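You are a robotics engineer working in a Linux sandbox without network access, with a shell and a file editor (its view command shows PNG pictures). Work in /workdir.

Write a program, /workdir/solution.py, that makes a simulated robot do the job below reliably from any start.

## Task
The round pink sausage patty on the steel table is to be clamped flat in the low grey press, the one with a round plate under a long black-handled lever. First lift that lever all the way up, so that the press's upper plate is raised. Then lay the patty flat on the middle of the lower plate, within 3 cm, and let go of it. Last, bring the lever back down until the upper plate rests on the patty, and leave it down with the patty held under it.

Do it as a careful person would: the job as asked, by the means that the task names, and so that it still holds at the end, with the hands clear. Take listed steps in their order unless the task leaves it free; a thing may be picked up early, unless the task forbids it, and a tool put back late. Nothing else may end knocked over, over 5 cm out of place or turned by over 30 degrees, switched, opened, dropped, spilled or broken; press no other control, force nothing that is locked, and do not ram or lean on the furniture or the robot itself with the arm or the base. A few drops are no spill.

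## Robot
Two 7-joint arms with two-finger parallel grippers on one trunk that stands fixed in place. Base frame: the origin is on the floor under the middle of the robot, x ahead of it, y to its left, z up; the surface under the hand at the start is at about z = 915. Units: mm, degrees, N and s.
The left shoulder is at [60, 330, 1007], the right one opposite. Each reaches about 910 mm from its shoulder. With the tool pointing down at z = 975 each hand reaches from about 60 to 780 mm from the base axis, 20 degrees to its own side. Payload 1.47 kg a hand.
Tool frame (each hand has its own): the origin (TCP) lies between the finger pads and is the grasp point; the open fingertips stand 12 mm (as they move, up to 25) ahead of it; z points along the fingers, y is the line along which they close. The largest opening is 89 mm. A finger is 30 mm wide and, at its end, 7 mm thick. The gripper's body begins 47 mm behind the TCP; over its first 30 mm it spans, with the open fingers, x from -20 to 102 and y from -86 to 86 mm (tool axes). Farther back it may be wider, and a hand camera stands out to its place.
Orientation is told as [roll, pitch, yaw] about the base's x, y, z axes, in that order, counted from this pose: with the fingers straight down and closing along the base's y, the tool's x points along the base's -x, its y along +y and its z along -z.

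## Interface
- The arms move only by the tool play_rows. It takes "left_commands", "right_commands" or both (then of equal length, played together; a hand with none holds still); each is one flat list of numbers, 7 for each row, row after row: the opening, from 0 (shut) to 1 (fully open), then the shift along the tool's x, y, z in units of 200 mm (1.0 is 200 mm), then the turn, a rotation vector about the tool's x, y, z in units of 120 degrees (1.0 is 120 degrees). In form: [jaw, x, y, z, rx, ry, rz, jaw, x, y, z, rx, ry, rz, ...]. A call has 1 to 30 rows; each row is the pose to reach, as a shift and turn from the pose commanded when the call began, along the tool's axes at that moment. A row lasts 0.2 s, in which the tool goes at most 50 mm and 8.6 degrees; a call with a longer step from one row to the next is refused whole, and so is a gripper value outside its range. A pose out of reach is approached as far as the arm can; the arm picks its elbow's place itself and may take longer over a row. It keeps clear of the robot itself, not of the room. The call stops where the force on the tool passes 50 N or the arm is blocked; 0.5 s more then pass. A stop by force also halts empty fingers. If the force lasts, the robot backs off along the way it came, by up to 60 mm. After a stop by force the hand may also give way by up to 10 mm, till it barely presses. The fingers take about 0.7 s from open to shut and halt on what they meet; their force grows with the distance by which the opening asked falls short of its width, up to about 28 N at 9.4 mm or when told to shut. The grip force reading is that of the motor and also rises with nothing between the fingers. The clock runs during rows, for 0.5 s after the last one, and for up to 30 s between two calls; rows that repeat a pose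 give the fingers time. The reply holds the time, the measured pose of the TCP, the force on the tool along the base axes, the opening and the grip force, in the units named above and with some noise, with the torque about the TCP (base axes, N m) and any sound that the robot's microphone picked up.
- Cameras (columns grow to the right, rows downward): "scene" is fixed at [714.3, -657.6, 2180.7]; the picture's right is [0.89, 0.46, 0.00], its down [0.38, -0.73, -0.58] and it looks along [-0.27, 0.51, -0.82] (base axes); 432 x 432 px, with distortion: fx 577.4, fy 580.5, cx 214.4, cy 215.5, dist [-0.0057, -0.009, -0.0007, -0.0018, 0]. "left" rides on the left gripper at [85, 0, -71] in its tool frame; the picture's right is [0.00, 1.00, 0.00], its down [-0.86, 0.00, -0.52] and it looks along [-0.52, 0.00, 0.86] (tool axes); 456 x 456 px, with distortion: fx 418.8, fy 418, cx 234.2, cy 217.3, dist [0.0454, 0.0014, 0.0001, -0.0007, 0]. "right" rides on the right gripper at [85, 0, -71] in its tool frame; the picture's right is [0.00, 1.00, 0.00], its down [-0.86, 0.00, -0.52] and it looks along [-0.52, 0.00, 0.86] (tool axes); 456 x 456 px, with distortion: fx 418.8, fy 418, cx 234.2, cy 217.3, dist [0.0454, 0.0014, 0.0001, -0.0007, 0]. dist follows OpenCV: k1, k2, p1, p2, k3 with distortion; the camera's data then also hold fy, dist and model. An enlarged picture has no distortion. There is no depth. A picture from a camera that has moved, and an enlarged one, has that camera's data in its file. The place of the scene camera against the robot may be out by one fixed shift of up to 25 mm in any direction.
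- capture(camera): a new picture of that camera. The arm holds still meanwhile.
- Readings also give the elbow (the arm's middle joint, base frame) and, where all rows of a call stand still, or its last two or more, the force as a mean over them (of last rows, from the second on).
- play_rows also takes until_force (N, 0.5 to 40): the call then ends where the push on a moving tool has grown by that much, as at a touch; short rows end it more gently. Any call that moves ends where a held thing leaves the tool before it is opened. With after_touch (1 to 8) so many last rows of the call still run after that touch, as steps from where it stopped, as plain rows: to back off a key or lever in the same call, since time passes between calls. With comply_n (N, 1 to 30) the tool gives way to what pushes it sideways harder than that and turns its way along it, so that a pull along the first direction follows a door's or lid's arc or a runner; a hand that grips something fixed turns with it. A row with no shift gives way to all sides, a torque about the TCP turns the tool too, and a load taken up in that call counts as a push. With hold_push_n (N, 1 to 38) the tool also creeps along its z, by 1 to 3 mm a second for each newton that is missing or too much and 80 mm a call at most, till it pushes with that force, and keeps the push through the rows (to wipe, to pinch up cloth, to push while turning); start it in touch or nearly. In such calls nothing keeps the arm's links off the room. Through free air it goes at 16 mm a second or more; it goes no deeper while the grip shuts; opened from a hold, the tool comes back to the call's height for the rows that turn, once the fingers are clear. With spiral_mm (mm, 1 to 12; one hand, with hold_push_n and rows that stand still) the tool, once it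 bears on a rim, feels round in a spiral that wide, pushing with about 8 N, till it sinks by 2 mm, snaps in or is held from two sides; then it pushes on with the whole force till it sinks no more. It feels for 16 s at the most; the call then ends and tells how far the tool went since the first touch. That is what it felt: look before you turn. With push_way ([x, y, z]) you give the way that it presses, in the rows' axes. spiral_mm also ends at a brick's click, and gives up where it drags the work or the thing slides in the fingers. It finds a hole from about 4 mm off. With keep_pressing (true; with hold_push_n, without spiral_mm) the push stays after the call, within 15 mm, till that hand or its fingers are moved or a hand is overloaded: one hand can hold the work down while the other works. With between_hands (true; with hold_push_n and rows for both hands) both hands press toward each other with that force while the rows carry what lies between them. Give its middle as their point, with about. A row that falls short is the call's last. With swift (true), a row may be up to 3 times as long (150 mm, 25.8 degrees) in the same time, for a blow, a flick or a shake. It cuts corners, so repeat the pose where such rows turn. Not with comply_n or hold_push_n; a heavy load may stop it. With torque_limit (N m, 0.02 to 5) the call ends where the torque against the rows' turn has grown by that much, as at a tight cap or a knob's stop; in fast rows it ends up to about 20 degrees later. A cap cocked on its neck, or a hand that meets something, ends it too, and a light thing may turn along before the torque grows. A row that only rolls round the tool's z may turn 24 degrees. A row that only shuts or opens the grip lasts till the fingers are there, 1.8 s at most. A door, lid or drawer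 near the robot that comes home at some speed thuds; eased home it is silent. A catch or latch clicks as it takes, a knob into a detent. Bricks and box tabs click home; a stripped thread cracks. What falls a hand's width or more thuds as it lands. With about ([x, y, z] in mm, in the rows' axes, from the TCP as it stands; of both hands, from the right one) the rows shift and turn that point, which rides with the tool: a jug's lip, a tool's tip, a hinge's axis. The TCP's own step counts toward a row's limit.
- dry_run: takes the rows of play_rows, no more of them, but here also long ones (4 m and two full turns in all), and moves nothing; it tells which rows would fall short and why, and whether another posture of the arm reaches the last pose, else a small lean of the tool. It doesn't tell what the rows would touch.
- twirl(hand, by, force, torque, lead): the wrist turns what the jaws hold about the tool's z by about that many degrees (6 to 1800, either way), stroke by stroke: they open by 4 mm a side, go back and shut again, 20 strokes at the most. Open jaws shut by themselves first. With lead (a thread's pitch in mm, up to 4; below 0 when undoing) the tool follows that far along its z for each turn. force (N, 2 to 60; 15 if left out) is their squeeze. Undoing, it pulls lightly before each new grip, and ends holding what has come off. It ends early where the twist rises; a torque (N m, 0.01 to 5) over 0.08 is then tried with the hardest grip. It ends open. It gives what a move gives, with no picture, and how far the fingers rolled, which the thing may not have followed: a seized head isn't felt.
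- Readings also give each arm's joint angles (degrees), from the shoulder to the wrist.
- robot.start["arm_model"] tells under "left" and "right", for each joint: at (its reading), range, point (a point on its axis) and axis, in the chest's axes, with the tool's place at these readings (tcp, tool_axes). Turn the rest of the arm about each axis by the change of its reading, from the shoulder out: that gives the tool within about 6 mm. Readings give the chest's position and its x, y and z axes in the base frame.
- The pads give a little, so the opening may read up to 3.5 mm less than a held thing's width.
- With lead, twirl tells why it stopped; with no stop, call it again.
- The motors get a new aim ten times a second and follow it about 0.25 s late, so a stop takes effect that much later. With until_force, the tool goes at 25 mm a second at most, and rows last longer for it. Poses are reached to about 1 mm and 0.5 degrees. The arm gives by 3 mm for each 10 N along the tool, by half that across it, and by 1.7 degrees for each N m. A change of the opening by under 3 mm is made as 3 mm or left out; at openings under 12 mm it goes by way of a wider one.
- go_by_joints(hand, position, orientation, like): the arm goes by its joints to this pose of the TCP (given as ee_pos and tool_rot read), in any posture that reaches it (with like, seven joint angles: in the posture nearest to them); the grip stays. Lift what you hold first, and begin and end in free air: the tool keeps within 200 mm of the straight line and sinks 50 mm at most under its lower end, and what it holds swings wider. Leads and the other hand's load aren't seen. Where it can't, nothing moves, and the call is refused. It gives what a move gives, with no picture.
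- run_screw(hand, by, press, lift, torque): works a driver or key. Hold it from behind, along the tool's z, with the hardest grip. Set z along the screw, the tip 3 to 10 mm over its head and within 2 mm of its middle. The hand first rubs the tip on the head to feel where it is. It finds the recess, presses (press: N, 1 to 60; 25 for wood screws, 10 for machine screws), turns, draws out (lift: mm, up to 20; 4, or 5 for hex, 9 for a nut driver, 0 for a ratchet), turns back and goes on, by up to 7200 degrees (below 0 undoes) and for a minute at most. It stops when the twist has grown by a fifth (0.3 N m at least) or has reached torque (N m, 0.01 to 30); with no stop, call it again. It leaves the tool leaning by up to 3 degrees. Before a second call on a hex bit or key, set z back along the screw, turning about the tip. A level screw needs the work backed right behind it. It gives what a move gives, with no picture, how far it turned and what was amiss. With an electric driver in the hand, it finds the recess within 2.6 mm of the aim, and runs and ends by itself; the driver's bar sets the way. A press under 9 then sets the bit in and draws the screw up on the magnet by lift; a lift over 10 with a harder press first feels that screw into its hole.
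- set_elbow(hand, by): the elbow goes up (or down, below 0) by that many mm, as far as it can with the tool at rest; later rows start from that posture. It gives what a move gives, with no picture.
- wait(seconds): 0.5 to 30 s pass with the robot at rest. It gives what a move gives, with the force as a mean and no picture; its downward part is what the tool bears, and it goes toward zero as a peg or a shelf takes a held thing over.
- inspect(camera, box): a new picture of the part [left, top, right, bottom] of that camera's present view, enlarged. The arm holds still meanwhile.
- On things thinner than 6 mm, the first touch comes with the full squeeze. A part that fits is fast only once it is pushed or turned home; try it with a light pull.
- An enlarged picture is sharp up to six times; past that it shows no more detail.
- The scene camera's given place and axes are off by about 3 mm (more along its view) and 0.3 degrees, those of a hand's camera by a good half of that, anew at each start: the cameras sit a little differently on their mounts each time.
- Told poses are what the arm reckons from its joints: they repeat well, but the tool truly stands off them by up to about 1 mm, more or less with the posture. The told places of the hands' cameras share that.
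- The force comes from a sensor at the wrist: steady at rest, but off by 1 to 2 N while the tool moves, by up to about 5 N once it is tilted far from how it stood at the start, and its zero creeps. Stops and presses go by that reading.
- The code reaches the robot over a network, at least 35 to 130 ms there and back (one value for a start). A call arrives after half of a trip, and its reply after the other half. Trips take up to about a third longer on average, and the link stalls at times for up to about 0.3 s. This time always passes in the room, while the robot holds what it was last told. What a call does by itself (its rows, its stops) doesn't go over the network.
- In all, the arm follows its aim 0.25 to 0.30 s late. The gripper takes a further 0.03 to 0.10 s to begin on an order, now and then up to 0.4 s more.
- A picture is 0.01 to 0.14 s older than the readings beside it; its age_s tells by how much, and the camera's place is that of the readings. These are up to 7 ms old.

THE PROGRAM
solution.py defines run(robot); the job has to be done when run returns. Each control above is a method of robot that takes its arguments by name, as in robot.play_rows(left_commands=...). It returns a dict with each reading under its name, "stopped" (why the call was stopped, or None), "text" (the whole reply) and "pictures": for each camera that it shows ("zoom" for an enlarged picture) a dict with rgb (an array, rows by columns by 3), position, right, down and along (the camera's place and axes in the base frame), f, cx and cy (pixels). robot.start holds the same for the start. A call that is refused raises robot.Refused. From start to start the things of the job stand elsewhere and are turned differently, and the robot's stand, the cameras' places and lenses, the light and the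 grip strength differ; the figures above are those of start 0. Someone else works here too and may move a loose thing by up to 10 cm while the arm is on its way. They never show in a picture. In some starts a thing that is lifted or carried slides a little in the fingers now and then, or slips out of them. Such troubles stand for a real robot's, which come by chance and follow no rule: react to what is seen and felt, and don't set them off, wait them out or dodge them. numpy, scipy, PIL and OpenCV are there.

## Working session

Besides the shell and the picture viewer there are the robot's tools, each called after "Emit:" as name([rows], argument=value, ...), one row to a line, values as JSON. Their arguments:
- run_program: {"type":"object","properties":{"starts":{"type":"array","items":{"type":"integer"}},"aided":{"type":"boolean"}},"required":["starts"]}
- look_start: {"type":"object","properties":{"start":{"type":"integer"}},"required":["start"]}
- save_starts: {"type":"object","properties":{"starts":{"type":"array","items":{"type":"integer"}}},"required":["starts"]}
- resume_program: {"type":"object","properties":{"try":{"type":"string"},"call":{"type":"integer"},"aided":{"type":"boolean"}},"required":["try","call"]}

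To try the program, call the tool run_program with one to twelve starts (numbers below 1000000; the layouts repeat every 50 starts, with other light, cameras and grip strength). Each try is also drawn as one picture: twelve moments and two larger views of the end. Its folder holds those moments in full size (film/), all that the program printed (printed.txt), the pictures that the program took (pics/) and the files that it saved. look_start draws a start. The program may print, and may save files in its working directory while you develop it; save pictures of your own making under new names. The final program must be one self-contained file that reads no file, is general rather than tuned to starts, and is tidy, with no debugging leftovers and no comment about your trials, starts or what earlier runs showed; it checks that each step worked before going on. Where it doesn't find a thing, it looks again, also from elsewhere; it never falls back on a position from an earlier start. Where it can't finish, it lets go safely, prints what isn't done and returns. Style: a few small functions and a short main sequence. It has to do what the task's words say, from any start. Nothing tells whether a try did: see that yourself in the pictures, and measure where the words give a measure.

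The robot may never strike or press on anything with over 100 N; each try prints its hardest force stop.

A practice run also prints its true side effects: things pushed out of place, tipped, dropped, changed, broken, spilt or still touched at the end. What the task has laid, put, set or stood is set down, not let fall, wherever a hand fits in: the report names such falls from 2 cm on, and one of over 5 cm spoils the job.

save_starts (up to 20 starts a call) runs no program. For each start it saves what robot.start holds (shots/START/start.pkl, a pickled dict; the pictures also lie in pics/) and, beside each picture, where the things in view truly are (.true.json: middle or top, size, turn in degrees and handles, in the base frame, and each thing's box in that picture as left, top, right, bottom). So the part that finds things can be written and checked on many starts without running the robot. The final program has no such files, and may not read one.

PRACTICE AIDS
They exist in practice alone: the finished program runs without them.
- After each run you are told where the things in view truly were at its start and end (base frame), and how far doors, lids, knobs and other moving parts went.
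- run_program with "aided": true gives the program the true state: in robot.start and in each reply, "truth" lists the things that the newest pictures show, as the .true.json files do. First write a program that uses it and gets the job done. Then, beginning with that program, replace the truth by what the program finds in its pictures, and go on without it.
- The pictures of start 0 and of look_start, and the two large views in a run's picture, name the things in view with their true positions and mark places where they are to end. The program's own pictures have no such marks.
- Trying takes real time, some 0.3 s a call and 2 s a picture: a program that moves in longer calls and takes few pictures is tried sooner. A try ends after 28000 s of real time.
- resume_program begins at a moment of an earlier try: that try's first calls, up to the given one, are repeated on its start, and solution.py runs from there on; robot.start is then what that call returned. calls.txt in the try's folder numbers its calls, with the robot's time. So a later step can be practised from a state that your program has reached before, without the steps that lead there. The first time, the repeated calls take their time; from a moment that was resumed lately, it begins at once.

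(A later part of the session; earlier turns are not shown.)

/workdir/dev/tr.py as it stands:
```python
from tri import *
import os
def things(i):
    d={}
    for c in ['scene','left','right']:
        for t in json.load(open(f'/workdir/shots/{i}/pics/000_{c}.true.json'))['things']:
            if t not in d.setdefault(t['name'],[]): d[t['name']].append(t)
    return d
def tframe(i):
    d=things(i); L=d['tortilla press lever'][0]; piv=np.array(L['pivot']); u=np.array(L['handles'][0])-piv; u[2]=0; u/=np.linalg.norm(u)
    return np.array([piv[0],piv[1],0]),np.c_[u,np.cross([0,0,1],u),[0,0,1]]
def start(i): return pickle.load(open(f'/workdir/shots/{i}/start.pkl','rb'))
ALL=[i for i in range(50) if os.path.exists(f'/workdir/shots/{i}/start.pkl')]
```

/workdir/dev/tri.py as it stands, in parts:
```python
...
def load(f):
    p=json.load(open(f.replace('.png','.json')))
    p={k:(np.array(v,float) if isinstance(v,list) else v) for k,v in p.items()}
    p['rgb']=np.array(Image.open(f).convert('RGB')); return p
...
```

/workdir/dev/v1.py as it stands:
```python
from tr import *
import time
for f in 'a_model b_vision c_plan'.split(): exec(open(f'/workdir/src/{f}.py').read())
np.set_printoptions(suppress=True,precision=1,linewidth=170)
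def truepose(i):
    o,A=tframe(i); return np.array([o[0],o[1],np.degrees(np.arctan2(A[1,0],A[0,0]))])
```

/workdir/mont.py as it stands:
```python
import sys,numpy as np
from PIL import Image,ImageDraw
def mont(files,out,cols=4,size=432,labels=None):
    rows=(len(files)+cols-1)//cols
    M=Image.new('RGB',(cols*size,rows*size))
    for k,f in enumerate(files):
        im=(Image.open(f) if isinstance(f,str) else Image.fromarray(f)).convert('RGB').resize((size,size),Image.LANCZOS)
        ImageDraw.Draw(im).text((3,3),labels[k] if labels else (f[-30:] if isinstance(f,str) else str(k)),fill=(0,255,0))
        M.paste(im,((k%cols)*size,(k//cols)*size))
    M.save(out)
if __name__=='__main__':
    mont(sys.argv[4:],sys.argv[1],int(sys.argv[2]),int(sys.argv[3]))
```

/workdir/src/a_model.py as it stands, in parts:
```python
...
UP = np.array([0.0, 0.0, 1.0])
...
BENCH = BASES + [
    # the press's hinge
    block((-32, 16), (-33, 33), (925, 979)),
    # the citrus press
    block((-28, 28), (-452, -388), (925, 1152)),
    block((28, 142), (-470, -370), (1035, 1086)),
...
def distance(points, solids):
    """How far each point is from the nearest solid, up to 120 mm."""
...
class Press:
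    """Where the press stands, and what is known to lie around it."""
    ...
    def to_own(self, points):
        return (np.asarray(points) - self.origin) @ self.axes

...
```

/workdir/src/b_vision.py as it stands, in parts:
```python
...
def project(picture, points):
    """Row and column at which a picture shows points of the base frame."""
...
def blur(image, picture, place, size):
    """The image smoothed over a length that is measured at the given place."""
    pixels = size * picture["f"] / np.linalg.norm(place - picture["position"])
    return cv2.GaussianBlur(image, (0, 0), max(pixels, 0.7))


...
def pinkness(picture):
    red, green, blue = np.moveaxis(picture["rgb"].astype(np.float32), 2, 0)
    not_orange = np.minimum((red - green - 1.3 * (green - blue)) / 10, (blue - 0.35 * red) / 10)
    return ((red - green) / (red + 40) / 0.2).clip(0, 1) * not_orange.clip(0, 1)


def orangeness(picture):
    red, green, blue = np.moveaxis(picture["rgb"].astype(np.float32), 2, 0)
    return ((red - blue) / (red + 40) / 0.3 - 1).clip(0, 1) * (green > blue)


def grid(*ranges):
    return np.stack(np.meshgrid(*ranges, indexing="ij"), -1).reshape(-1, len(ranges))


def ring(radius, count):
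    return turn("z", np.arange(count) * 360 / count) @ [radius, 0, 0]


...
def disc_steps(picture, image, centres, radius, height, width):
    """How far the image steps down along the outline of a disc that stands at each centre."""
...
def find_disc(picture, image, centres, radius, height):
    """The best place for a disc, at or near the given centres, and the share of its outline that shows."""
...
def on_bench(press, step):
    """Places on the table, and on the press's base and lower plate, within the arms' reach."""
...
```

```bash
cd /workdir; cut -c1-210 runs/008_start2/printed.txt | head -150
```

```text
#1 capture {'camera': 'scene'}
>> fit_press Press [628.8 -16.8 180.8] fruit []  [0.7s]
>> search Plan left score 0.94 room 1.00 choice [96.  0. 33.  0.] q [-52. -30.  79.  82.   8.  80.  46.]  [0.1s]
>> search Plan right score 0.95 room 1.00 choice [69.  0. 79.  0.] q [ 52.  -9. -26.  94.  22.  77. -57.]  [0.1s]
#2 go_b dq0 4.9 l [292.7, 304.0, 1260.1] [3.7, -0.8, -31.0] F [-0.2, 0.2, 0.1] op 88.8 0.0 q [-48 -42  23  96  16 119 127] 
#3 go_b dq0 6.2 l [253.0, 287.2, 1288.8] [7.6, 1.5, -61.5] F [0.2, 0.2, -0.2] op 88.8 0.1 q [-38 -45  18  93  13 122 102] 
#4 go_b dq0 7.5 l [208.4, 280.4, 1312.9] [9.5, 5.7, -91.0] F [-0.2, 0.2, 0.1] op 88.8 0.0 q [-29 -47  14  90  10 125  76] 
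#5 go_b dq0 8.8 l [163.0, 285.7, 1333.1] [8.9, 11.1, -120.7] F [0.1, 0.2, 0.2] op 88.8 0.0 q [-19 -50   9  86   6 129  51] 
#6 go_b dq0 10.1 l [119.0, 302.1, 1346.8] [5.6, 16.4, -149.9] F [0.4, -0.1, 0.0] op 88.8 0.0 q [-10 -52   5  83   3 132  26] 
#7 go_b dq0 11.4 l [80.6, 330.4, 1354.7] [-0.3, 20.0, 179.7] F [-0.1, 0.1, 0.0] op 88.8 0.1 q [  0 -55   0  80   0 135   0] 
#8 go_b dq1 12.8 r [376.5, -230.7, 1227.6] [9.4, 3.3, -29.7] F [-0.2, -0.2, 0.2] op 88.8 0.1 q [  51  -28  -25   98   -4  102 -123] 
#9 go_b dq3 14.4 r [422.9, -136.1, 1224.7] [12.1, 16.6, -61.4] F [0.0, -0.1, 0.1] op 88.8 0.1 q [ 49 -18 -24  96  10  89 -90] 
#10 go_b dq5 15.8 r [473.2, -54.4, 1216.8] [-0.1, 31.2, -99.7] F [-0.2, 0.1, 0.1] op 88.8 0.2 q [ 47  -9 -22  94  23  77 -58] 
#11 capture {'camera': 'right'}
>> fit_press Press [645.  -14.6 180.8] fruit []  [0.6s]
>> note_fruit None [array([511.4, 170.6, 915. ])] [0.1s]
#12 go_b dq1 17.8 r [388.7, -187.7, 1310.6] [-4.5, 27.7, -121.8] F [-0.4, 0.2, -0.2] op 88.8 0.1 q [ 31 -25 -14  90  16  96 -39] 
#13 go_b dq0 19.1 r [250.0, -291.9, 1358.4] [-3.4, 22.2, -147.7] F [-0.1, 0.2, 0.4] op 88.8 0.0 q [ 16 -40  -8  85   8 115 -19] 
#14 go_b dq1 20.3 r [79.5, -330.0, 1355.1] [-0.1, 20.7, 179.8] F [-0.5, -0.1, 0.1] op 88.8 0.0 q [  0 -56   0  80   0 134   0] 
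#15 capture {'camera': 'scene'}
>> fit_press Press [628.8 -16.5 180.9] fruit []  [0.4s]
>> search Plan left score 0.83 room 1.00 choice [ 80.  57. 100.  45.  47.  43.  82.] q [-37. -20.  37. 157.  90. 102. -33.]  [1.0s]
>> search Plan right score 0.35 room 0.72 choice [40. 91. 90. 58. 65. 67.  0.] q [ 52. -18. -53. 148.  66.  83. -24.]  [1.0s]
#16 play n3 24.4 l [80.8, 330.1, 1354.7] [-0.3, 20.0, 180.0] F [0.1, 0.2, 0.1] op 56.0 0.1 q [  0 -55   0  80   0 135   0] 
#17 go_b dq1 25.9 l [208.7, 179.3, 1236.8] [18.9, -2.0, 157.1] F [-0.1, 0.1, 0.0] op 56.0 0.1 q [-11 -43  12 106  30 124 -11] 
#18 go_b dq0 27.3 l [273.3, 88.0, 1120.2] [56.8, -8.7, 154.0] F [0.0, 0.1, 0.2] op 56.0 0.0 q [-25 -32  25 131  60 113 -22] 
#19 go_b dq3 28.7 l [327.6, 72.5, 1017.5] [87.4, -18.4, 174.5] F [0.1, 0.1, 0.0] op 56.0 0.0 q [-34 -19  34 157  89 101 -33] 
#20 play n6 32.9 l [319.2, -17.2, 1012.8] [87.3, -18.4, 175.0] F [0.1, 0.3, 0.0] op 56.0 0.1 q [-24 -19  44 155 107  90 -31] 
#21 play n3 34.5 l [319.0, -17.1, 1012.6] [87.0, -18.5, 175.1] F [-0.1, 0.1, 0.2] op 23.6 23.3 q [-24 -19  44 155 107  90 -31] 
#22 play n3 35.9 l [319.0, -17.1, 1012.5] [87.0, -18.5, 175.1] F [0.0, 0.2, 0.0] op 30.0 0.1 q [-24 -19  44 155 107  90 -31] 
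#23 play n30 42.5 l [509.4, -17.6, 1268.1] [114.8, -74.4, 165.1] F [-19.7, 5.5, -8.7] op 34.0 10.6 q [-24 -11  38 117 110  73  54] 
#24 play n16 46.3 l [682.0, -23.4, 1299.2] [-81.2, -74.3, 10.5] F [-19.7, -2.6, 1.0] op 34.4 9.7 q [-10  22  38  76  77  44 102] 
#25 play n1 47.1 l [684.4, -23.8, 1298.8] [-81.8, -73.6, 11.0] F [-20.1, -2.7, 1.0] op 34.4 9.9 q [-10  23  38  76  77  44 103] 
#26 play n1 47.9 l [687.0, -24.2, 1298.6] [-81.1, -73.4, 10.6] F [-20.1, -3.3, 1.2] op 34.4 9.7 q [-10  24  38  75  76  44 104] 
#27 play n1 48.7 l [690.4, -24.6, 1298.2] [-79.8, -72.8, 9.7] F [-19.6, -3.5, 0.7] op 34.4 10.1 q [ -9  24  38  74  75  44 105] 
#28 play n1 49.5 l [692.5, -24.7, 1298.2] [-80.2, -72.3, 10.0] F [-19.8, -3.8, 1.7] op 34.4 10.1 q [ -8  25  37  73  74  44 106] 
#29 play n1 50.3 l [695.5, -24.5, 1297.6] [-79.0, -71.8, 9.1] F [-19.9, -4.6, 1.6] op 34.4 10.0 q [ -8  25  37  72  73  44 108] 
#30 play n1 51.1 l [698.6, -24.3, 1297.4] [-79.4, -71.1, 9.3] F [-19.7, -4.4, 1.8] op 34.4 9.9 q [ -8  26  37  71  73  44 108] 
#31 play n1 51.9 l [701.6, -24.3, 1296.8] [-78.7, -70.9, 9.1] F [-19.4, -4.2, 1.7] op 34.4 10.4 q [ -7  26  36  71  72  43 109] 
#32 play n1 52.9 l [704.4, -24.5, 1296.3] [-77.6, -70.2, 8.0] F [-19.4, -4.5, 2.4] op 34.4 9.9 q [ -6  27  36  70  71  44 111] 
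#33 play n1 53.7 l [706.8, -24.3, 1296.1] [-78.1, -69.7, 8.8] F [-19.5, -4.4, 2.8] op 34.4 9.5 q [ -6  27  36  69  70  43 112] 
#34 play n1 54.5 l [709.6, -24.1, 1295.3] [-77.5, -69.4, 8.2] F [-19.8, -4.5, 2.6] op 34.4 10.3 q [ -6  28  35  68  70  44 112] 
#35 play n1 55.2 l [712.4, -24.1, 1295.0] [-76.9, -69.1, 7.6] F [-19.6, -4.5, 2.8] op 34.4 10.3 q [ -5  29  35  67  69  44 114] 
#36 play n1 56.1 l [715.2, -24.1, 1294.2] [-77.0, -68.3, 7.9] F [-19.7, -4.6, 3.1] op 34.4 10.1 q [ -5  29  34  66  68  44 115] 
#37 play n1 56.9 l [718.3, -23.6, 1293.5] [-76.5, -68.0, 7.3] F [-19.6, -4.4, 2.9] op 34.4 9.8 q [ -4  30  34  65  67  44 116] 
#38 play n1 57.6 l [721.2, -23.9, 1293.0] [-76.9, -67.5, 7.7] F [-19.7, -4.6, 3.5] op 34.4 9.9 q [ -4  31  34  64  67  44 117] 
#39 play n1 58.4 l [724.2, -23.3, 1292.4] [-76.2, -67.0, 6.9] F [-19.3, -4.9, 3.7] op 34.4 9.7 q [ -3  32  33  62  66  45 118] 
#40 play n1 59.2 l [727.3, -23.4, 1291.5] [-76.6, -66.4, 7.2] F [-19.6, -4.8, 3.6] op 34.4 10.0 q [ -3  33  33  61  65  45 119] 
#41 play n1 60.0 l [730.1, -23.3, 1290.6] [-76.1, -65.9, 7.0] F [-18.3, -4.5, 3.5] op 34.0 9.7 q [ -2  33  32  60  64  45 120] 
#42 play n1 60.8 l [732.7, -23.2, 1290.0] [-76.3, -65.2, 7.3] F [-19.3, -4.5, 3.6] op 34.4 9.8 q [ -2  34  32  59  64  45 121] 
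#43 play n1 61.6 l [735.6, -23.3, 1289.4] [-75.9, -65.0, 6.8] F [-19.2, -4.9, 3.6] op 34.4 9.6 q [ -1  35  32  58  63  46 122] 
#44 play n1 62.5 l [737.9, -23.0, 1288.9] [-75.2, -64.5, 6.2] F [-19.7, -4.7, 3.7] op 34.4 9.9 q [ -1  36  31  57  62  46 123] 
#45 play n1 63.2 l [738.8, -24.8, 1288.7] [-75.8, -64.2, 6.5] F [-23.2, -6.4, 4.0] op 35.2 11.4 q [  0  36  31  56  62  46 124] 
#46 play n1 64.3 l [740.6, -27.6, 1288.7] [-75.1, -63.5, 5.9] F [-23.0, -9.1, 4.5] op 35.6 12.2 q [  0  37  30  54  61  47 126] 
#47 play n1 65.1 l [741.9, -30.0, 1288.4] [-74.7, -62.9, 5.7] F [-24.0, -11.5, 5.6] op 36.4 12.7 q [  1  38  30  53  60  47 127] 
#48 play n1 66.5 l [744.1, -32.4, 1288.2] [-74.7, -62.4, 5.5] F [-23.2, -14.9, 7.0] op 36.9 13.0 q [  2  39  30  51  59  47 128] 
#49 play n1 67.8 l [745.1, -34.3, 1287.8] [-73.8, -62.1, 4.7] F [-23.9, -16.8, 7.3] op 36.4 12.6 q [  3  40  29  50  58  48 130] 
#50 play n1 68.6 l [745.1, -34.3, 1287.8] [-73.8, -62.1, 4.7] F [-23.9, -16.8, 7.3] op 36.4 12.6 q [  3  40  29  50  58  48 130] 
#51 play n3 71.1 l [744.8, -33.3, 1291.7] [-73.9, -62.6, 4.9] F [0.1, 0.6, 0.2] op 56.0 0.0 q [  3  39  29  50  58  48 129] 
#52 play n5 72.0 l [747.9, -21.6, 1284.5] [-73.7, -61.4, 5.3] F [-0.7, -0.3, 0.9] op 56.0 0.4 q [  1  38  29  52  59  48 129] stopped in row 2 (left hand): the force on the tool passed its limit at 50 N (the re
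#53 go_b dq1 74.3 l [691.5, 172.4, 1481.8] [76.1, -60.8, -126.9] F [0.2, 0.6, 0.1] op 56.0 0.1 q [-7 15 13 54 60 52 94] 
#54 go_b dq7 76.0 l [499.3, 343.6, 1660.6] [93.3, -11.0, -117.9] F [-0.1, 0.5, 0.2] op 56.0 0.0 q [-22  -8   0  56  62  58  59] 
#55 go_b dq3 78.2 l [194.9, 437.5, 1757.0] [113.5, 29.3, -86.9] F [-0.2, 0.1, 0.3] op 56.0 0.0 q [-19 -31 -23  59  59  62  25] 
#56 go_b dq1 80.3 l [192.3, 571.5, 1618.1] [83.4, 26.2, -77.6] F [-0.2, 0.4, 0.1] op 56.0 0.1 q [-28 -34 -29  69  35  74  29] 
#57 go_b dq0 81.6 l [96.7, 671.0, 1452.5] [52.7, 20.1, -67.2] F [-0.2, 0.4, 0.2] op 56.0 0.1 q [-33 -38 -34  79   7  84  35] 
#58 go_b dq1 82.9 l [-58.9, 686.9, 1301.9] [22.9, 15.4, -54.4] F [-0.2, 0.2, 0.1] op 56.0 0.1 q [-40 -41 -39  90 -20  94  38] 
#59 go_b dq1 84.9 l [113.1, 527.3, 1355.0] [16.8, 20.5, -114.8] F [-0.2, 0.1, 0.2] op 56.0 0.0 q [-20 -48 -20  85 -10 114  19] 
#60 go_b dq0 86.9 l [80.6, 330.2, 1355.0] [0.1, 20.0, -179.7] F [0.0, 0.2, 0.1] op 56.0 0.1 q [  0 -55   0  80   0 135   0] 
>> work_lever True angle 103.3 [2.3s]
#61 capture {'camera': 'scene'}
>> lever_angle 100.0  [0.0s]
#62 capture {'camera': 'scene'}
>> note_fruit None [array([511.4, 170.6, 915. ])] [0.2s]
   disc [632.4 276.3 915. ] 0.67
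>> find_patty [632.4 276.3 915. ]  [0.0s]
>> search Plan left score 0.85 room 1.00 choice [38. 65. 30.  8. 48. 61.] q [   9.   14.    3.   92.  -14.   71. -102.]  [0.7s]
>> search Plan right score 0.54 room 1.00 choice [89. 17. 32. 69. 41. 40.] q [ 28.  39.  25.  77. -23.  27.  10.]  [0.6s]
>> plan_carry (Plan left score 0.85 room 1.00 choice [38. 65. 30.  8. 48. 61.] q [   9.   14.    3.   92.  -14.   71. -102.], [565.  -15.7 930. ])  [1.4s]
#63 play n3 90.2 l [80.6, 330.2, 1355.0] [0.1, 20.0, -179.7] F [0.1, 0.2, 0.0] op 88.8 0.1 q [  0 -55   0  80   0 135   0] 
#64 go_b dq0 91.7 l [308.0, 330.6, 1335.1] [-11.2, 9.3, 143.6] F [0.1, 0.1, -0.3] op 88.8 0.1 q [  3 -32   1  84  -4 114 -34] 
#65 go_b dq1 93.9 l [501.6, 306.3, 1216.5] [-11.6, -5.5, 105.7] F [-0.2, 0.3, -0.1] op 88.8 0.1 q [  7  -9   1  88  -9  92 -68] 
#66 go_b dq1 95.3 l [621.5, 257.1, 1019.4] [0.1, -13.0, 61.6] F [0.0, 0.0, -0.4] op 88.8 0.1 q [   9   14    4   92  -14   71 -102] 
#67 capture {'camera': 'left'}
   disc [628.9 271.1 915. ] 0.83
>> find_patty [628.9 271.1 915. ]  [0.0s]
#68 play n4 97.7 l [624.7, 261.8, 971.5] [-0.1, -12.5, 61.8] F [-0.5, 0.2, -0.2] op 88.8 0.0 q [   8   16    4   98  -14   64 -101] 
#69 capture {'camera': 'left'}
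   disc [627.5 271.  915. ] 0.86
>> find_patty [627.5 271.  915. ]  [0.0s]
#70 play n1 98.6 l [622.4, 261.9, 970.2] [-0.2, -13.0, 61.8] F [-0.2, 0.2, 0.0] op 88.8 0.1 q [   8   15    4   99  -15   63 -100] 
#71 play n4 100.1 l [623.8, 265.1, 953.0] [-0.1, -13.0, 61.8] F [-0.2, 0.3, -0.1] op 88.8 0.1 q [   8   16    3  100  -15   61 -100] 
#72 play n9 102.5 l [626.9, 268.7, 937.0] [0.4, -13.1, 61.7] F [0.0, 0.1, 0.0] op 88.8 0.1 q [   8   18    3  100  -16   59 -100] 
>> ease_down 0.7617108381943305  [0.0s]
#73 play n3 103.9 l [627.0, 268.6, 938.5] [0.3, -12.6, 61.7] F [0.2, 0.9, 2.6] op 73.6 3.4 q [   8   18    3  100  -15   59 -100] 
#74 play n4 105.3 l [626.2, 268.3, 965.6] [-0.1, -12.6, 61.8] F [-0.3, 0.3, -0.9] op 73.6 3.0 q [   7   16    4   98  -15   62 -101] 
#75 play n19 109.7 l [562.3, -15.9, 965.9] [-0.1, -12.7, 10.0] F [0.1, 0.3, -0.6] op 73.2 3.4 q [  22   22   19   93  -19   60 -122] 
#76 capture {'camera': 'left'}
   disc [572.2 -15.3 943.6] 0.44
>> find_patty [572.2 -15.3 943.6]  [0.0s]
#77 play n1 110.6 l [554.9, -16.7, 965.4] [0.2, -13.1, 10.0] F [0.3, 0.3, -0.6] op 73.2 3.6 q [  22   21   19   94  -20   59 -121] 
#78 play n9 113.1 l [555.9, -16.3, 953.0] [-0.1, -12.7, 10.1] F [0.1, 0.3, -0.1] op 73.6 3.6 q [  22   21   19   95  -20   58 -121] stopped in row 9 (left hand): the force on the tool changed by as much as was 
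>> ease_down 4.406526278421924  [0.0s]
>> carry_patty True  [0.1s]
#79 play n3 114.5 l [555.8, -16.1, 953.6] [-0.1, -12.7, 10.1] F [0.0, 0.1, 0.0] op 88.8 0.1 q [  22   21   19   95  -20   58 -121] 
#80 play n6 117.1 l [537.8, -18.8, 1031.4] [-0.1, -12.7, 10.1] F [-0.1, 0.1, -0.2] op 88.8 0.1 q [  22   16   21   89  -17   68 -123] 
#81 capture {'camera': 'left'}
   disc [558.2 -16.7 930. ] 0.75
>> find_patty [558.2 -16.7 930. ]  [0.1s]
>> search Plan left score 0.77 room 1.00 choice [ 81.  59. 100.  50.  43.  84.  29.] q [-11.  23.  25.  70.  70.  58. 120.]  [1.2s]
>> search Plan right score -9.27 room -0.01 choice [ 46.   8. 100.  78.  33.  77.  26.] q [  37.   74.  -74.   65. -164.  112.  -49.]  [0.6s]
#82 play n3 120.4 l [538.3, -18.0, 1031.4] [-0.1, -12.7, 10.1] F [0.0, 0.1, -0.2] op 56.0 0.1 q [  22   16   21   89  -17   68 -123] 
#83 go_b dq0 121.9 l [535.0, -76.2, 1116.2] [-18.2, 20.6, 54.0] F [-0.1, 0.4, -0.1] op 56.0 0.1 q [ 10  16  30  82  12  65 -89] 
#84 go_b dq1 123.4 l [547.9, -100.1, 1260.2] [18.3, 56.1, 113.7] F [0.1, 0.4, -0.2] op 56.0 0.1 q [ -2  16  38  75  41  61 -55] 
#85 go_b dq3 125.5 l [583.4, -24.6, 1303.8] [56.7, 44.2, 174.8] F [0.0, 0.4, 0.0] op 56.0 0.1 q [  1   3  22  87  59  52 -29] 
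#86 go_b dq0 126.9 l [601.7, 122.6, 1377.8] [81.6, 14.4, -144.4] F [0.0, 0.5, 0.4] op 56.0 0.1 q [ 10 -10   0  98  76  44  -2] 
#87 go_b dq1 128.2 l [580.8, 322.7, 1415.2] [99.8, -31.0, -127.9] F [-0.3, 1.1, 0.0] op 56.0 0.1 q [ 17 -24 -20 110  93  35  24] 
#88 go_b dq1 130.5 l [637.0, 198.8, 1392.8] [87.4, -51.2, -132.6] F [-0.1, 0.6, 0.0] op 56.0 0.0 q [ 9 -9 -6 97 84 42 56] 
#89 go_b dq2 132.1 l [681.4, 108.6, 1337.5] [45.2, -77.1, -103.9] F [0.1, 0.5, 0.3] op 56.0 0.1 q [ 0  7  8 83 78 51 88] 
#90 go_b dq1 134.2 l [711.0, 71.7, 1294.6] [-67.3, -63.5, -0.1] F [0.1, 0.5, 0.2] op 56.0 0.1 q [-10  22  24  70  70  58 120] 
#91 play n6 138.5 l [742.2, -11.9, 1278.4] [-67.1, -63.5, -0.5] F [0.0, 0.4, 0.1] op 56.0 0.4 q [  2  34  23  56  62  50 126] 
#92 play n3 140.2 l [730.8, -19.2, 1287.7] [-67.4, -65.2, -1.5] F [-19.5, -0.2, 3.9] op 24.4 23.6 q [  2  33  24  57  63  50 124] 
#93 play n3 142.5 l [730.6, -19.0, 1287.8] [-67.6, -65.8, -1.8] F [-0.1, 0.7, 0.1] op 29.6 0.0 q [  2  33  24  57  64  50 123] 
#94 play n30 149.1 l [435.0, -3.0, 1209.0] [99.8, -57.2, 173.3] F [19.7, 7.5, 5.4] op 33.2 10.3 q [-16 -18  27 132 107  85  31] 
#95 play n19 153.5 l [326.7, -11.6, 1027.6] [82.1, -20.2, 173.2] F [7.0, 5.5, 17.8] op 32.8 9.3 q [-15 -18  34 150  97  86 -24] 
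#96 play n1 154.3 l [326.1, -11.7, 1025.2] [81.4, -19.7, 173.2] F [7.3, 4.5, 17.9] op 32.8 9.4 q [-15 -18  34 150  97  86 -24] 
#97 play n1 155.1 l [325.5, -12.0, 1022.0] [81.3, -19.4, 173.1] F [7.3, 5.5, 17.5] op 32.8 9.7 q [-15 -17  34 150  97  85 -25] 
#98 play n1 155.9 l [325.0, -12.1, 1019.7] [81.1, -18.7, 173.3] F [7.2, 5.0, 18.1] op 32.8 9.0 q [-15 -17  34 151  97  85 -26] 
#99 play n1 156.7 l [324.4, -12.0, 1016.0] [80.9, -18.4, 173.1] F [6.3, 4.9, 18.0] op 32.8 9.3 q [-15 -17  34 151  97  85 -27] 
#100 play n1 157.5 l [323.9, -12.4, 1013.6] [80.5, -17.8, 173.2] F [6.6, 3.4, 18.0] op 32.8 9.4 q [-15 -17  34 151  96  84 -28] 
#101 play n1 158.3 l [323.6, -12.4, 1010.8] [80.3, -17.6, 173.0] F [6.8, 4.7, 17.7] op 32.8 9.5 q [-15 -16  34 151  96  84 -28] 
#102 play n1 159.1 l [322.9, -12.4, 1007.3] [80.2, -16.7, 173.1] F [7.0, 4.6, 17.9] op 32.8 9.5 q [-14 -16  35 151  97  84 -30] 
#103 play n1 159.9 l [322.8, -12.5, 1004.9] [80.0, -16.5, 173.0] F [6.5, 4.6, 17.8] op 32.8 9.3 q [-15 -16  35 151  96  83 -30] 
#104 play n1 160.8 l [322.1, -13.0, 1001.2] [79.5, -15.9, 172.9] F [5.0, 3.2, 17.4] op 32.8 9.2 q [-14 -16  35 151  96  83 -31] 
#105 play n1 161.6 l [322.3, -12.8, 998.8] [79.3, -15.6, 173.2] F [6.0, 3.7, 18.1] op 32.8 9.5 q [-14 -16  35 151  96  82 -31] 
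#106 play n1 162.4 l [321.8, -13.3, 996.0] [79.3, -14.9, 172.7] F [4.9, 4.4, 18.7] op 32.8 9.8 q [-14 -15  35 151  96  82 -33] 
#107 play n1 163.2 l [321.7, -13.5, 992.6] [79.1, -14.7, 172.9] F [4.6, 4.8, 18.4] op 32.8 9.4 q [-14 -14  36 151  96  82 -33] 
#108 play n1 164.0 l [321.2, -13.4, 990.6] [79.0, -14.0, 173.0] F [5.9, 2.4, 18.6] op 33.2 9.4 q [-14 -14  36 152  96  81 -34] 
#109 play n1 164.8 l [320.9, -13.5, 987.0] [78.8, -13.7, 173.2] F [5.0, 2.8, 18.5] op 32.8 9.2 q [-14 -14  36 152  97  81 -35] 
#110 play n1 165.6 l [320.8, -13.4, 984.4] [78.7, -13.0, 173.2] F [4.0, 4.8, 19.3] op 33.2 9.7 q [-14 -14  36 152  97  80 -36] 
#111 play n1 166.4 l [320.5, -13.3, 982.2] [78.8, -12.2, 173.1] F [3.6, 5.1, 20.4] op 33.2 10.0 q [-14 -13  36 152  97  80 -37] 
#112 play n1 167.2 l [320.3, -13.8, 979.7] [78.9, -11.8, 172.9] F [2.7, 5.5, 23.8] op 34.0 12.0 q [-14 -13  36 152  97  80 -38] 
#113 play n1 168.0 l [320.5, -14.0, 978.3] [79.0, -11.5, 172.7] F [1.3, 5.8, 27.1] op 34.4 13.3 q [-14 -12  36 152  97  80 -39] 
#114 play n3 169.2 l [320.9, -14.2, 979.9] [79.1, -11.5, 172.6] F [-0.4, -2.3, 7.3] op 30.8 3.6 q [-14 -12  36 152  97  80 -39] 
#115 play n3 171.7 l [321.0, -14.0, 981.5] [79.4, -11.2, 172.6] F [0.2, 0.4, 0.2] op 55.5 0.1 q [-14 -13  36 152  97  80 -39] 
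#116 play n5 173.3 l [335.1, 75.3, 993.1] [78.7, -11.3, 172.6] F [-0.3, 0.4, 0.4] op 55.5 0.0 q [-22 -15  24 152  81  91 -38] 
#117 go_b dq2 174.7 l [300.2, 104.4, 1123.2] [52.8, -1.0, 153.3] F [-0.1, 0.4, 0.0] op 55.5 0.1 q [-12 -28  15 129  54 105 -25] 
#118 go_b dq2 176.8 l [227.3, 195.6, 1249.1] [18.3, 2.6, 155.7] F [0.0, 0.4, 0.2] op 55.5 0.0 q [ -5 -42   8 104  26 120 -12] 
#119 go_b dq0 178.2 l [80.5, 330.0, 1355.2] [0.3, 20.2, -179.7] F [0.1, 0.5, 0.1] op 55.5 0.1 q [  0 -55   0  80   0 135   0] 
>> work_lever True angle -1.1 [2.0s]
#120 capture {'camera': 'scene'}
```

View /workdir/runs/008_start2/film.png

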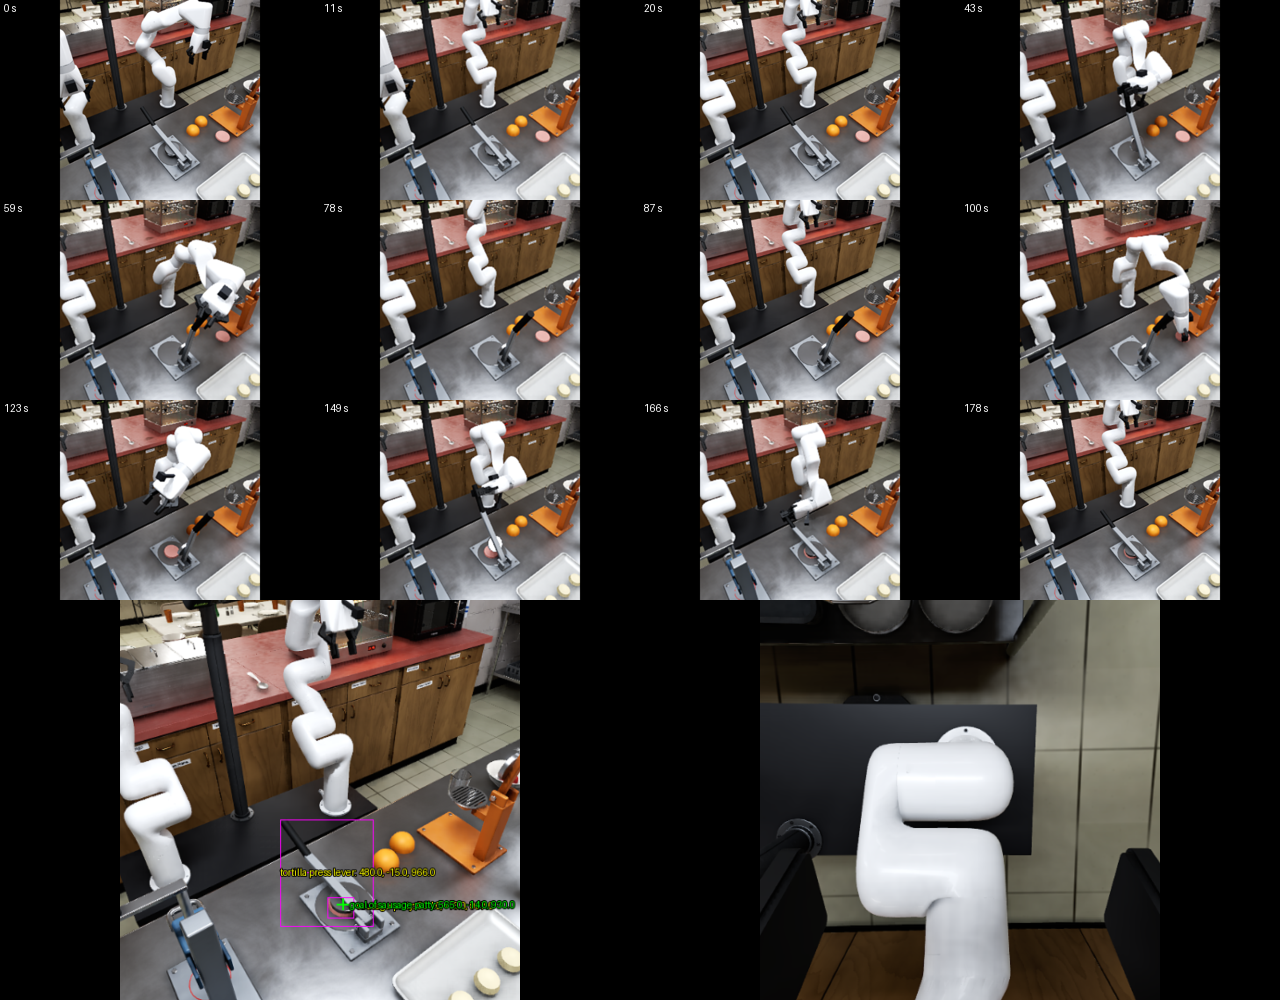

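```bash
cd /workdir; sed -n '20,26p;44,54p' runs/008_start2/calls.txt | cut -c1-260; grep '^#52' runs/008_start2/printed.txt; ls runs/008_start2/film runs/008_start2/pics; python3 mont.py pics/m3.png 3 600 runs/008_start2/pics/067_left.png runs/008_start2/pics/069_left.png runs/008_start2/pics/076_left.png runs/008_start2/pics/081_left.png runs/008_start2/pics/011_right.png runs/008_start2/pics/120_scene.png
```

```text
20 32.9 s play_rows
21 34.5 s play_rows
22 35.9 s play_rows
23 42.5 s play_rows
24 46.3 s play_rows
25 47.1 s play_rows
26 47.9 s play_rows
44 62.5 s play_rows
45 63.2 s play_rows
46 64.3 s play_rows
47 65.1 s play_rows
48 66.5 s play_rows
49 67.8 s play_rows
50 68.6 s play_rows
51 71.1 s play_rows
52 72.0 s play_rows
53 74.3 s go_by_joints
54 76.0 s go_by_joints
#52 play n5 72.0 l [747.9, -21.6, 1284.5] [-73.7, -61.4, 5.3] F [-0.7, -0.3, 0.9] op 56.0 0.4 q [  1  38  29  52  59  48 129] stopped in row 2 (left hand): the force on the tool passed its limit at 50 N (the readings are from after the stop); the commanded pose is now the measured one
runs/008_start2/film:
00_0s.png
01_11s.png
02_20s.png
03_43s.png
04_59s.png
05_78s.png
06_87s.png
07_100s.png
08_123s.png
09_149s.png
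10_166s.png
11_178s.png

runs/008_start2/pics:
000_left.json
000_left.png
000_right.json
000_right.png
000_scene.json
000_scene.png
001_scene.json
001_scene.png
013_right.json
013_right.png
018_scene.json
018_scene.png
074_scene.json
074_scene.png
075_scene.json
075_scene.png
081_left.json
081_left.png
083_left.json
083_left.png
092_left.json
092_left.png
098_left.json
098_left.png
144_scene.json
144_scene.pngTraceback (most recent call last):
  File "/workdir/mont.py", line 12, in <module>
    mont(sys.argv[4:],sys.argv[1],int(sys.argv[2]),int(sys.argv[3]))
    ~~~~^^^^^^^^^^^^^^^^^^^^^^^^^^^^^^^^^^^^^^^^^^^^^^^^^^^^^^^^^^^^
  File "/workdir/mont.py", line 7, in mont
    im=(Image.open(f) if isinstance(f,str) else Image.fromarray(f)).convert('RGB').resize((size,size),Image.LANCZOS)
        ~~~~~~~~~~^^^
    fp = builtins.open(filename, "rb")
FileNotFoundError: [Errno 2] No such file or directory: 'runs/008_start2/pics/067_left.png'
```

View /workdir/pics/m3.png

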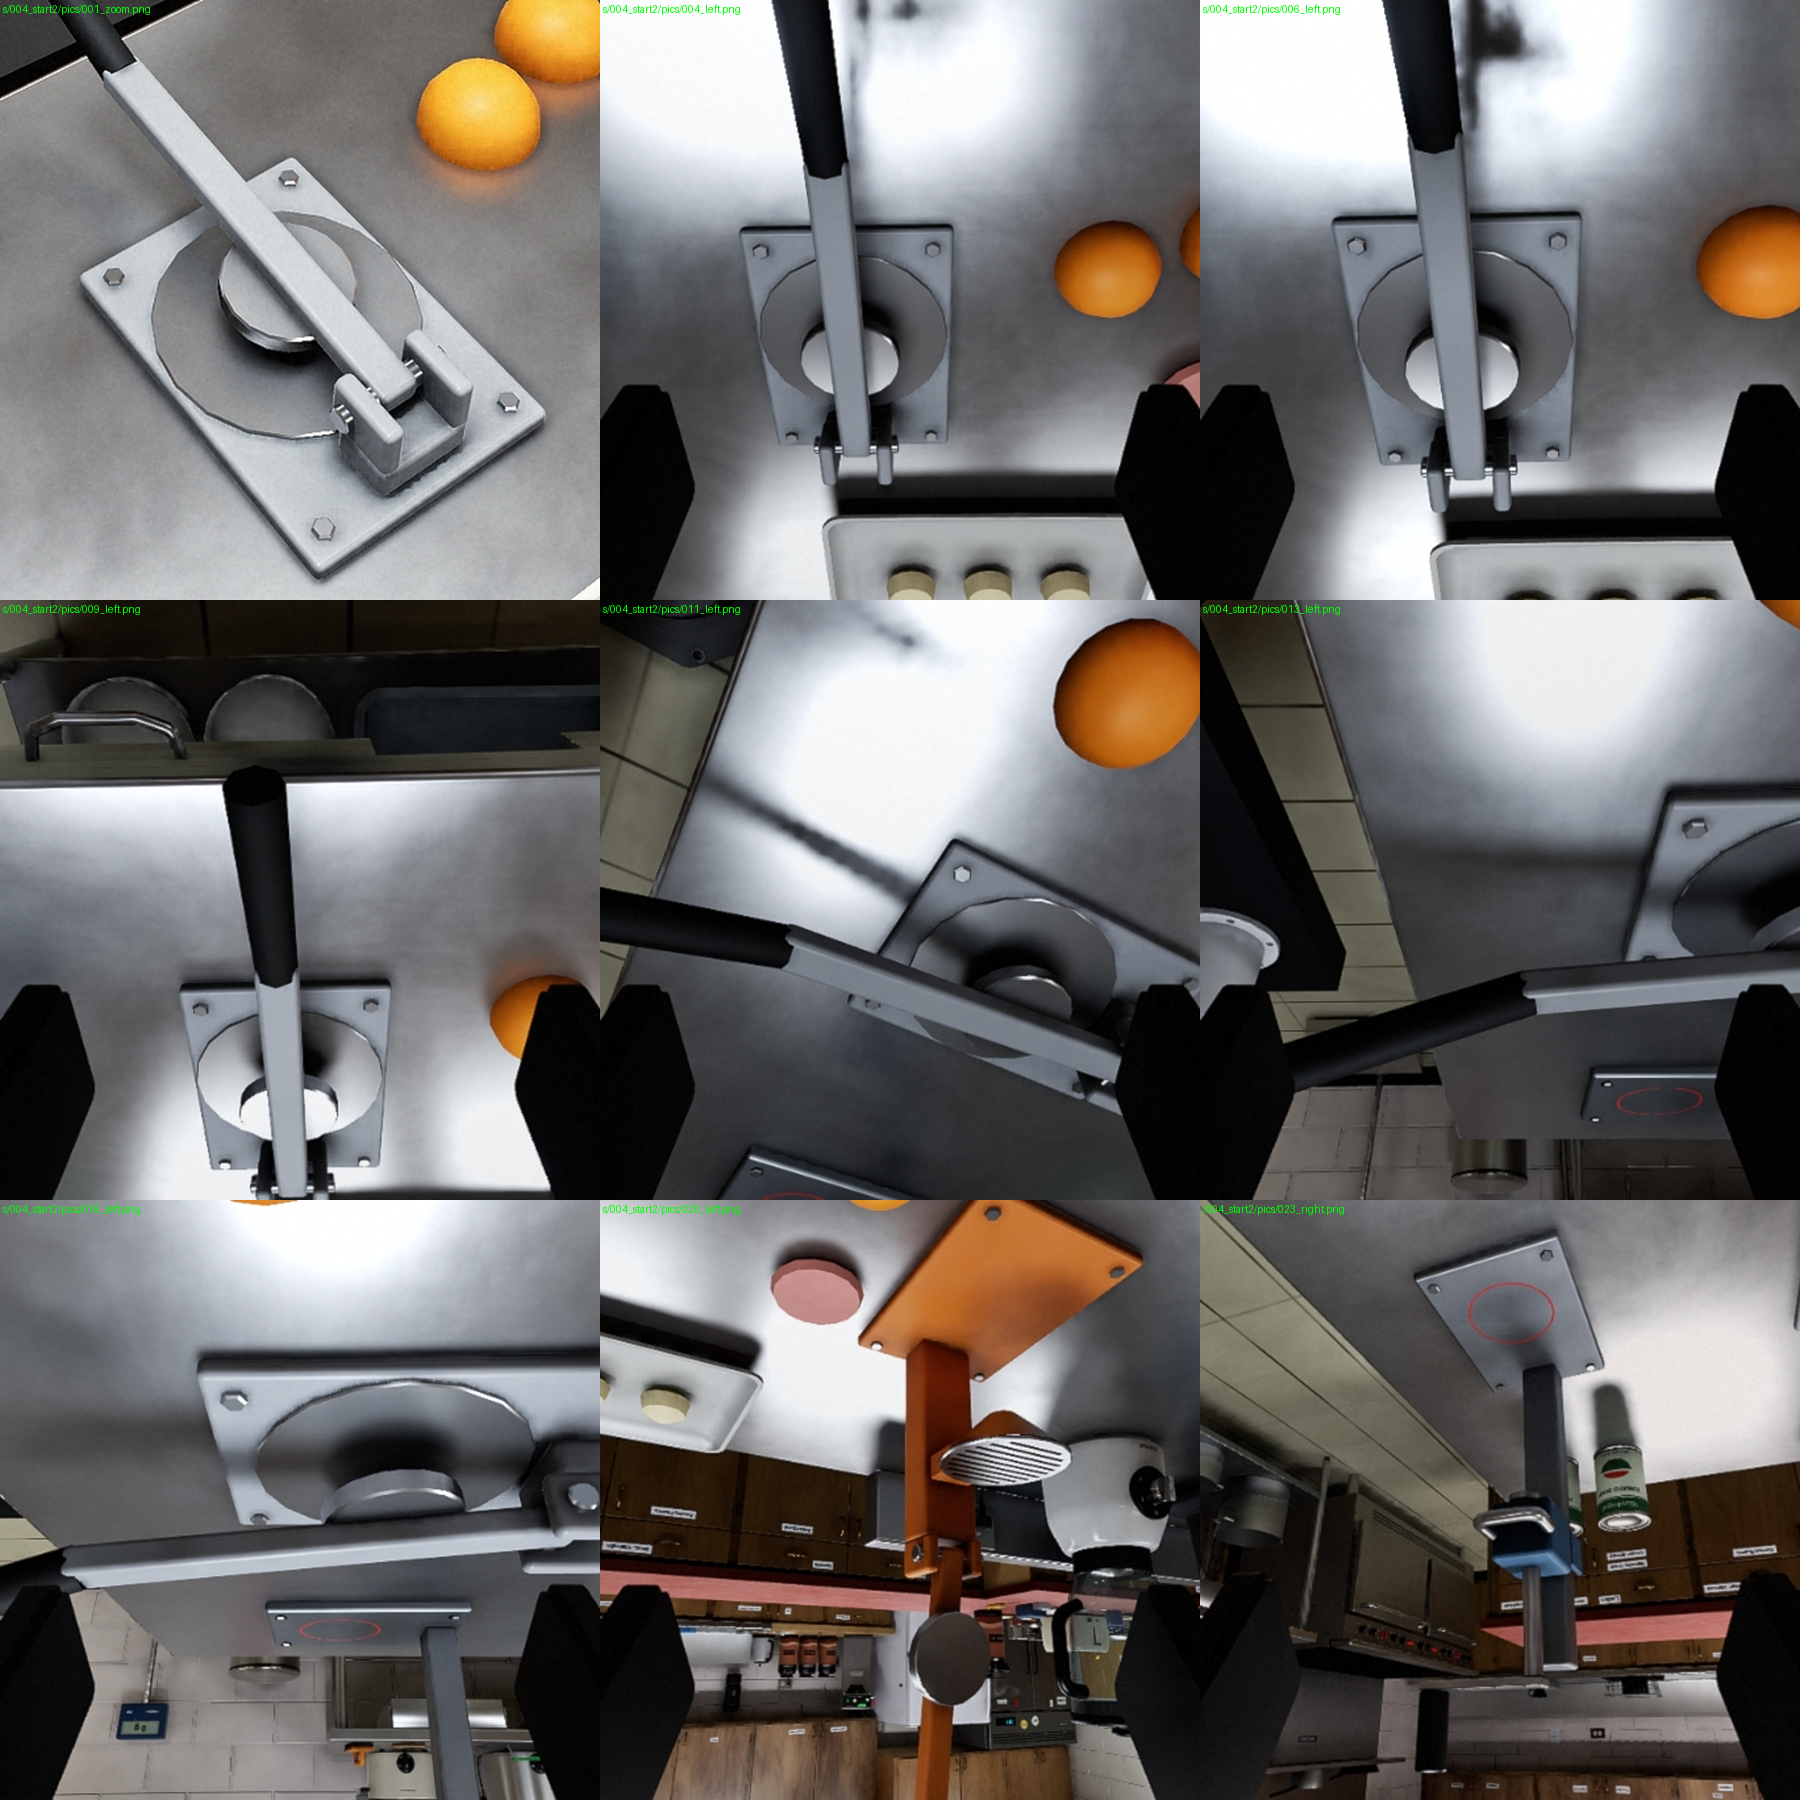

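```bash
cd /workdir/dev; cat > v8.py <<'E'
from v1 import *
D='/workdir/runs/008_start2/pics/'; ims=[];pk=[]
for f,c in (('081_left',[631,275,915]),('083_left',[631,275,915]),('092_left',[571,-15,943]),('098_left',[564,-16,930])):
    pic=load(D+f+'.png'); im=pic['rgb'].copy(); c=np.array(c,float)
    for h in (0,13):
        for r,cc in project(pic,c+ring(39,48)+h*UP).T: cv2.circle(im,(int(round(cc)),int(round(r))),1,(0,255,0) if h else (0,0,255),-1)
    ims.append(im); pk.append(np.repeat((pinkness(pic)*255).astype(np.uint8)[...,None],3,2))
Image.fromarray(np.vstack([np.hstack(ims),np.hstack(pk)])).save('/workdir/pics/m4.png')
E
python3 v8.py
```

```text
(no output)
```

View /workdir/pics/m4.png

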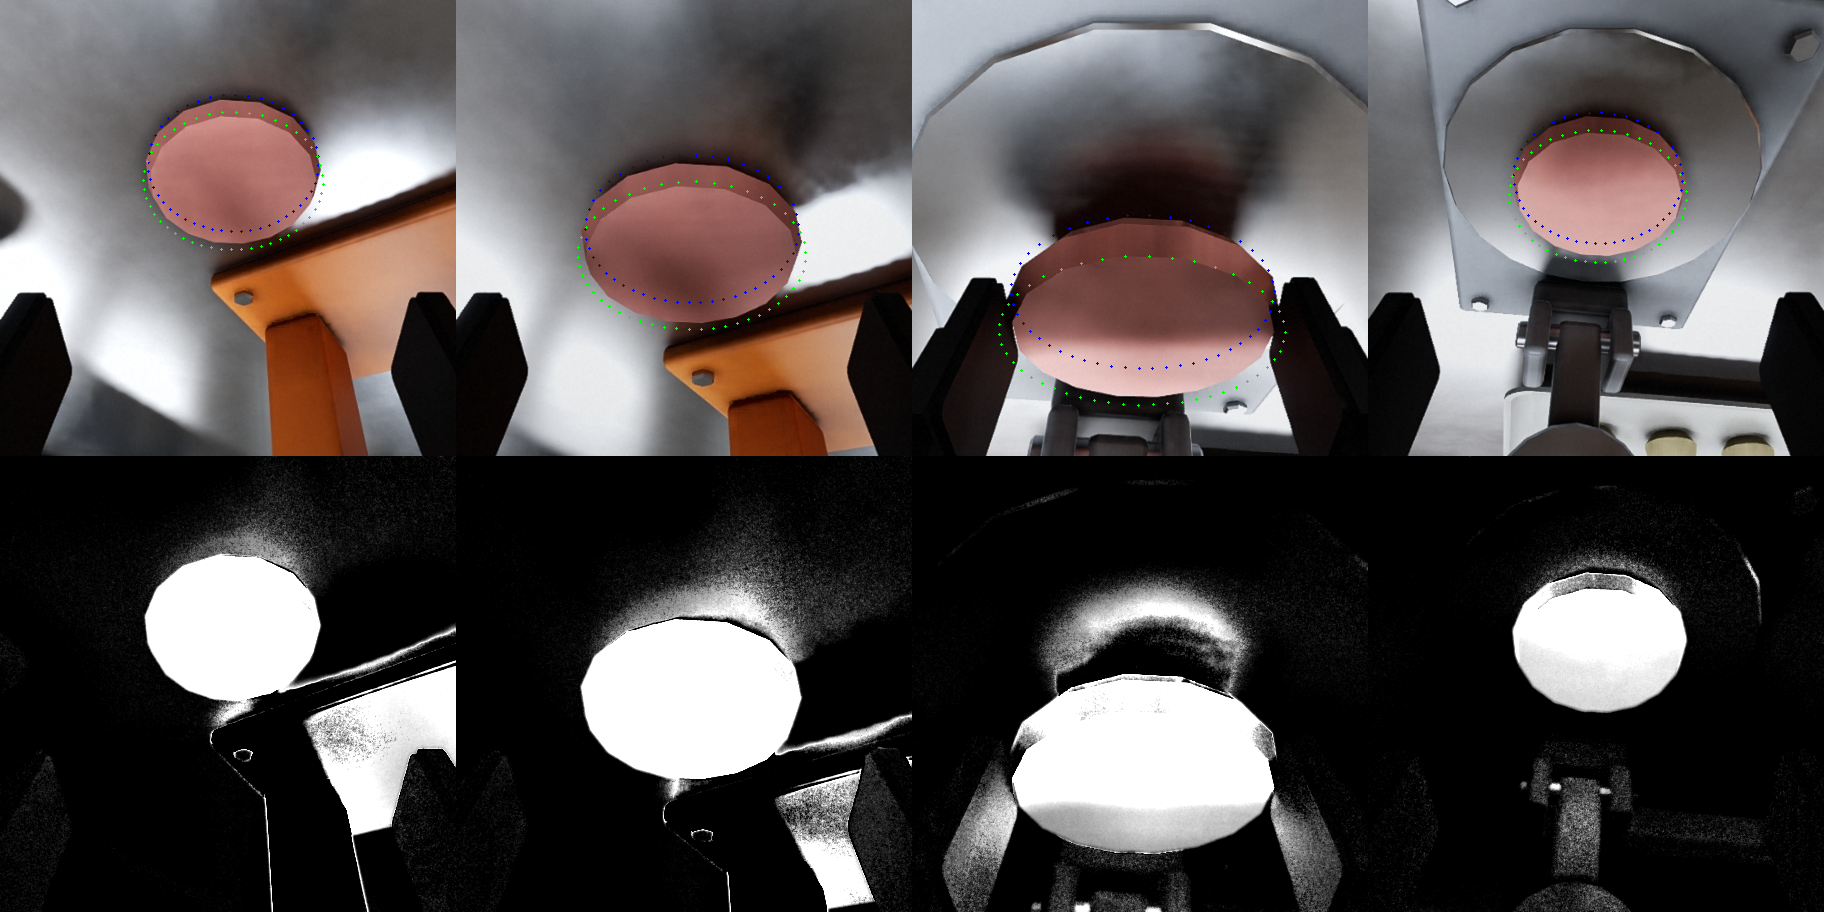

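```bash
cd /workdir/dev; cat > v9.py <<'E'
from v1 import *
D='/workdir/runs/008_start2/pics/'
for R in (36,36.5,37,37.5):
  out=[]
  for f,c in (('081_left',[631,275,915]),('083_left',[631,275,915]),('092_left',[571,-15,943]),('098_left',[564,-16,930])):
    pic=load(D+f+'.png'); c=np.array(c,float); st=np.arange(-40,41,4)
    p,m=find_disc(pic,pinkness(pic),c+grid(st,st,[0]),R,13); sm=blur(pinkness(pic),pic,c,.5)
    out.append(f'{(p-c)[:2]} {m:.2f} {disc_steps(pic,sm,p[None],R,13,1).mean():.2f}')
  print(R,*out,sep=' | ')
P=Press(645,-14.6,180.8); pic=load(D+'075_scene.png'); pic['position']+=[16.2,1.9,0]
places,image=on_bench(P,4),orangeness(pic)
for _ in range(3):
    f=find_disc(pic,image,places,37,12); print(f,distance(P.to_own(f[0])[None],BENCH)); places=places[np.linalg.norm(places-f[0],axis=1)>66]
E
python3 v9.py
```

```text
36 | [-0.3 -1.8] 0.97 0.47 | [ 0.  -1.3] 0.83 0.46 | [-3.  -0.5] 0.97 0.32 | [-2.3  0.3] 0.89 0.47
36.5 | [-0.3 -1.7] 0.97 0.49 | [ 0.  -1.3] 0.86 0.39 | [-2.7  0. ] 0.97 0.26 | [-2.3  0.3] 0.89 0.43
37 | [-0.5 -1.3] 0.94 0.42 | [-1.  -2.7] 0.86 0.41 | [-1.8  0. ] 0.86 0.25 | [-3.   0.2] 0.94 0.43
37.5 | [-0.5 -1.7] 0.94 0.35 | [-1.3 -3.3] 0.83 0.33 | [-1.2 -0.2] 0.81 0.23 | [-3.7  0.2] 0.94 0.38
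(array([510. , 172.8, 915. ]), np.float64(0.3888888888888889)) [114.3]
(array([647.2, 363.8, 925. ]), np.float64(0.3333333333333333)) [0.]
(array([482.3, 261.1, 915. ]), np.float64(0.3611111111111111)) [67.]
```

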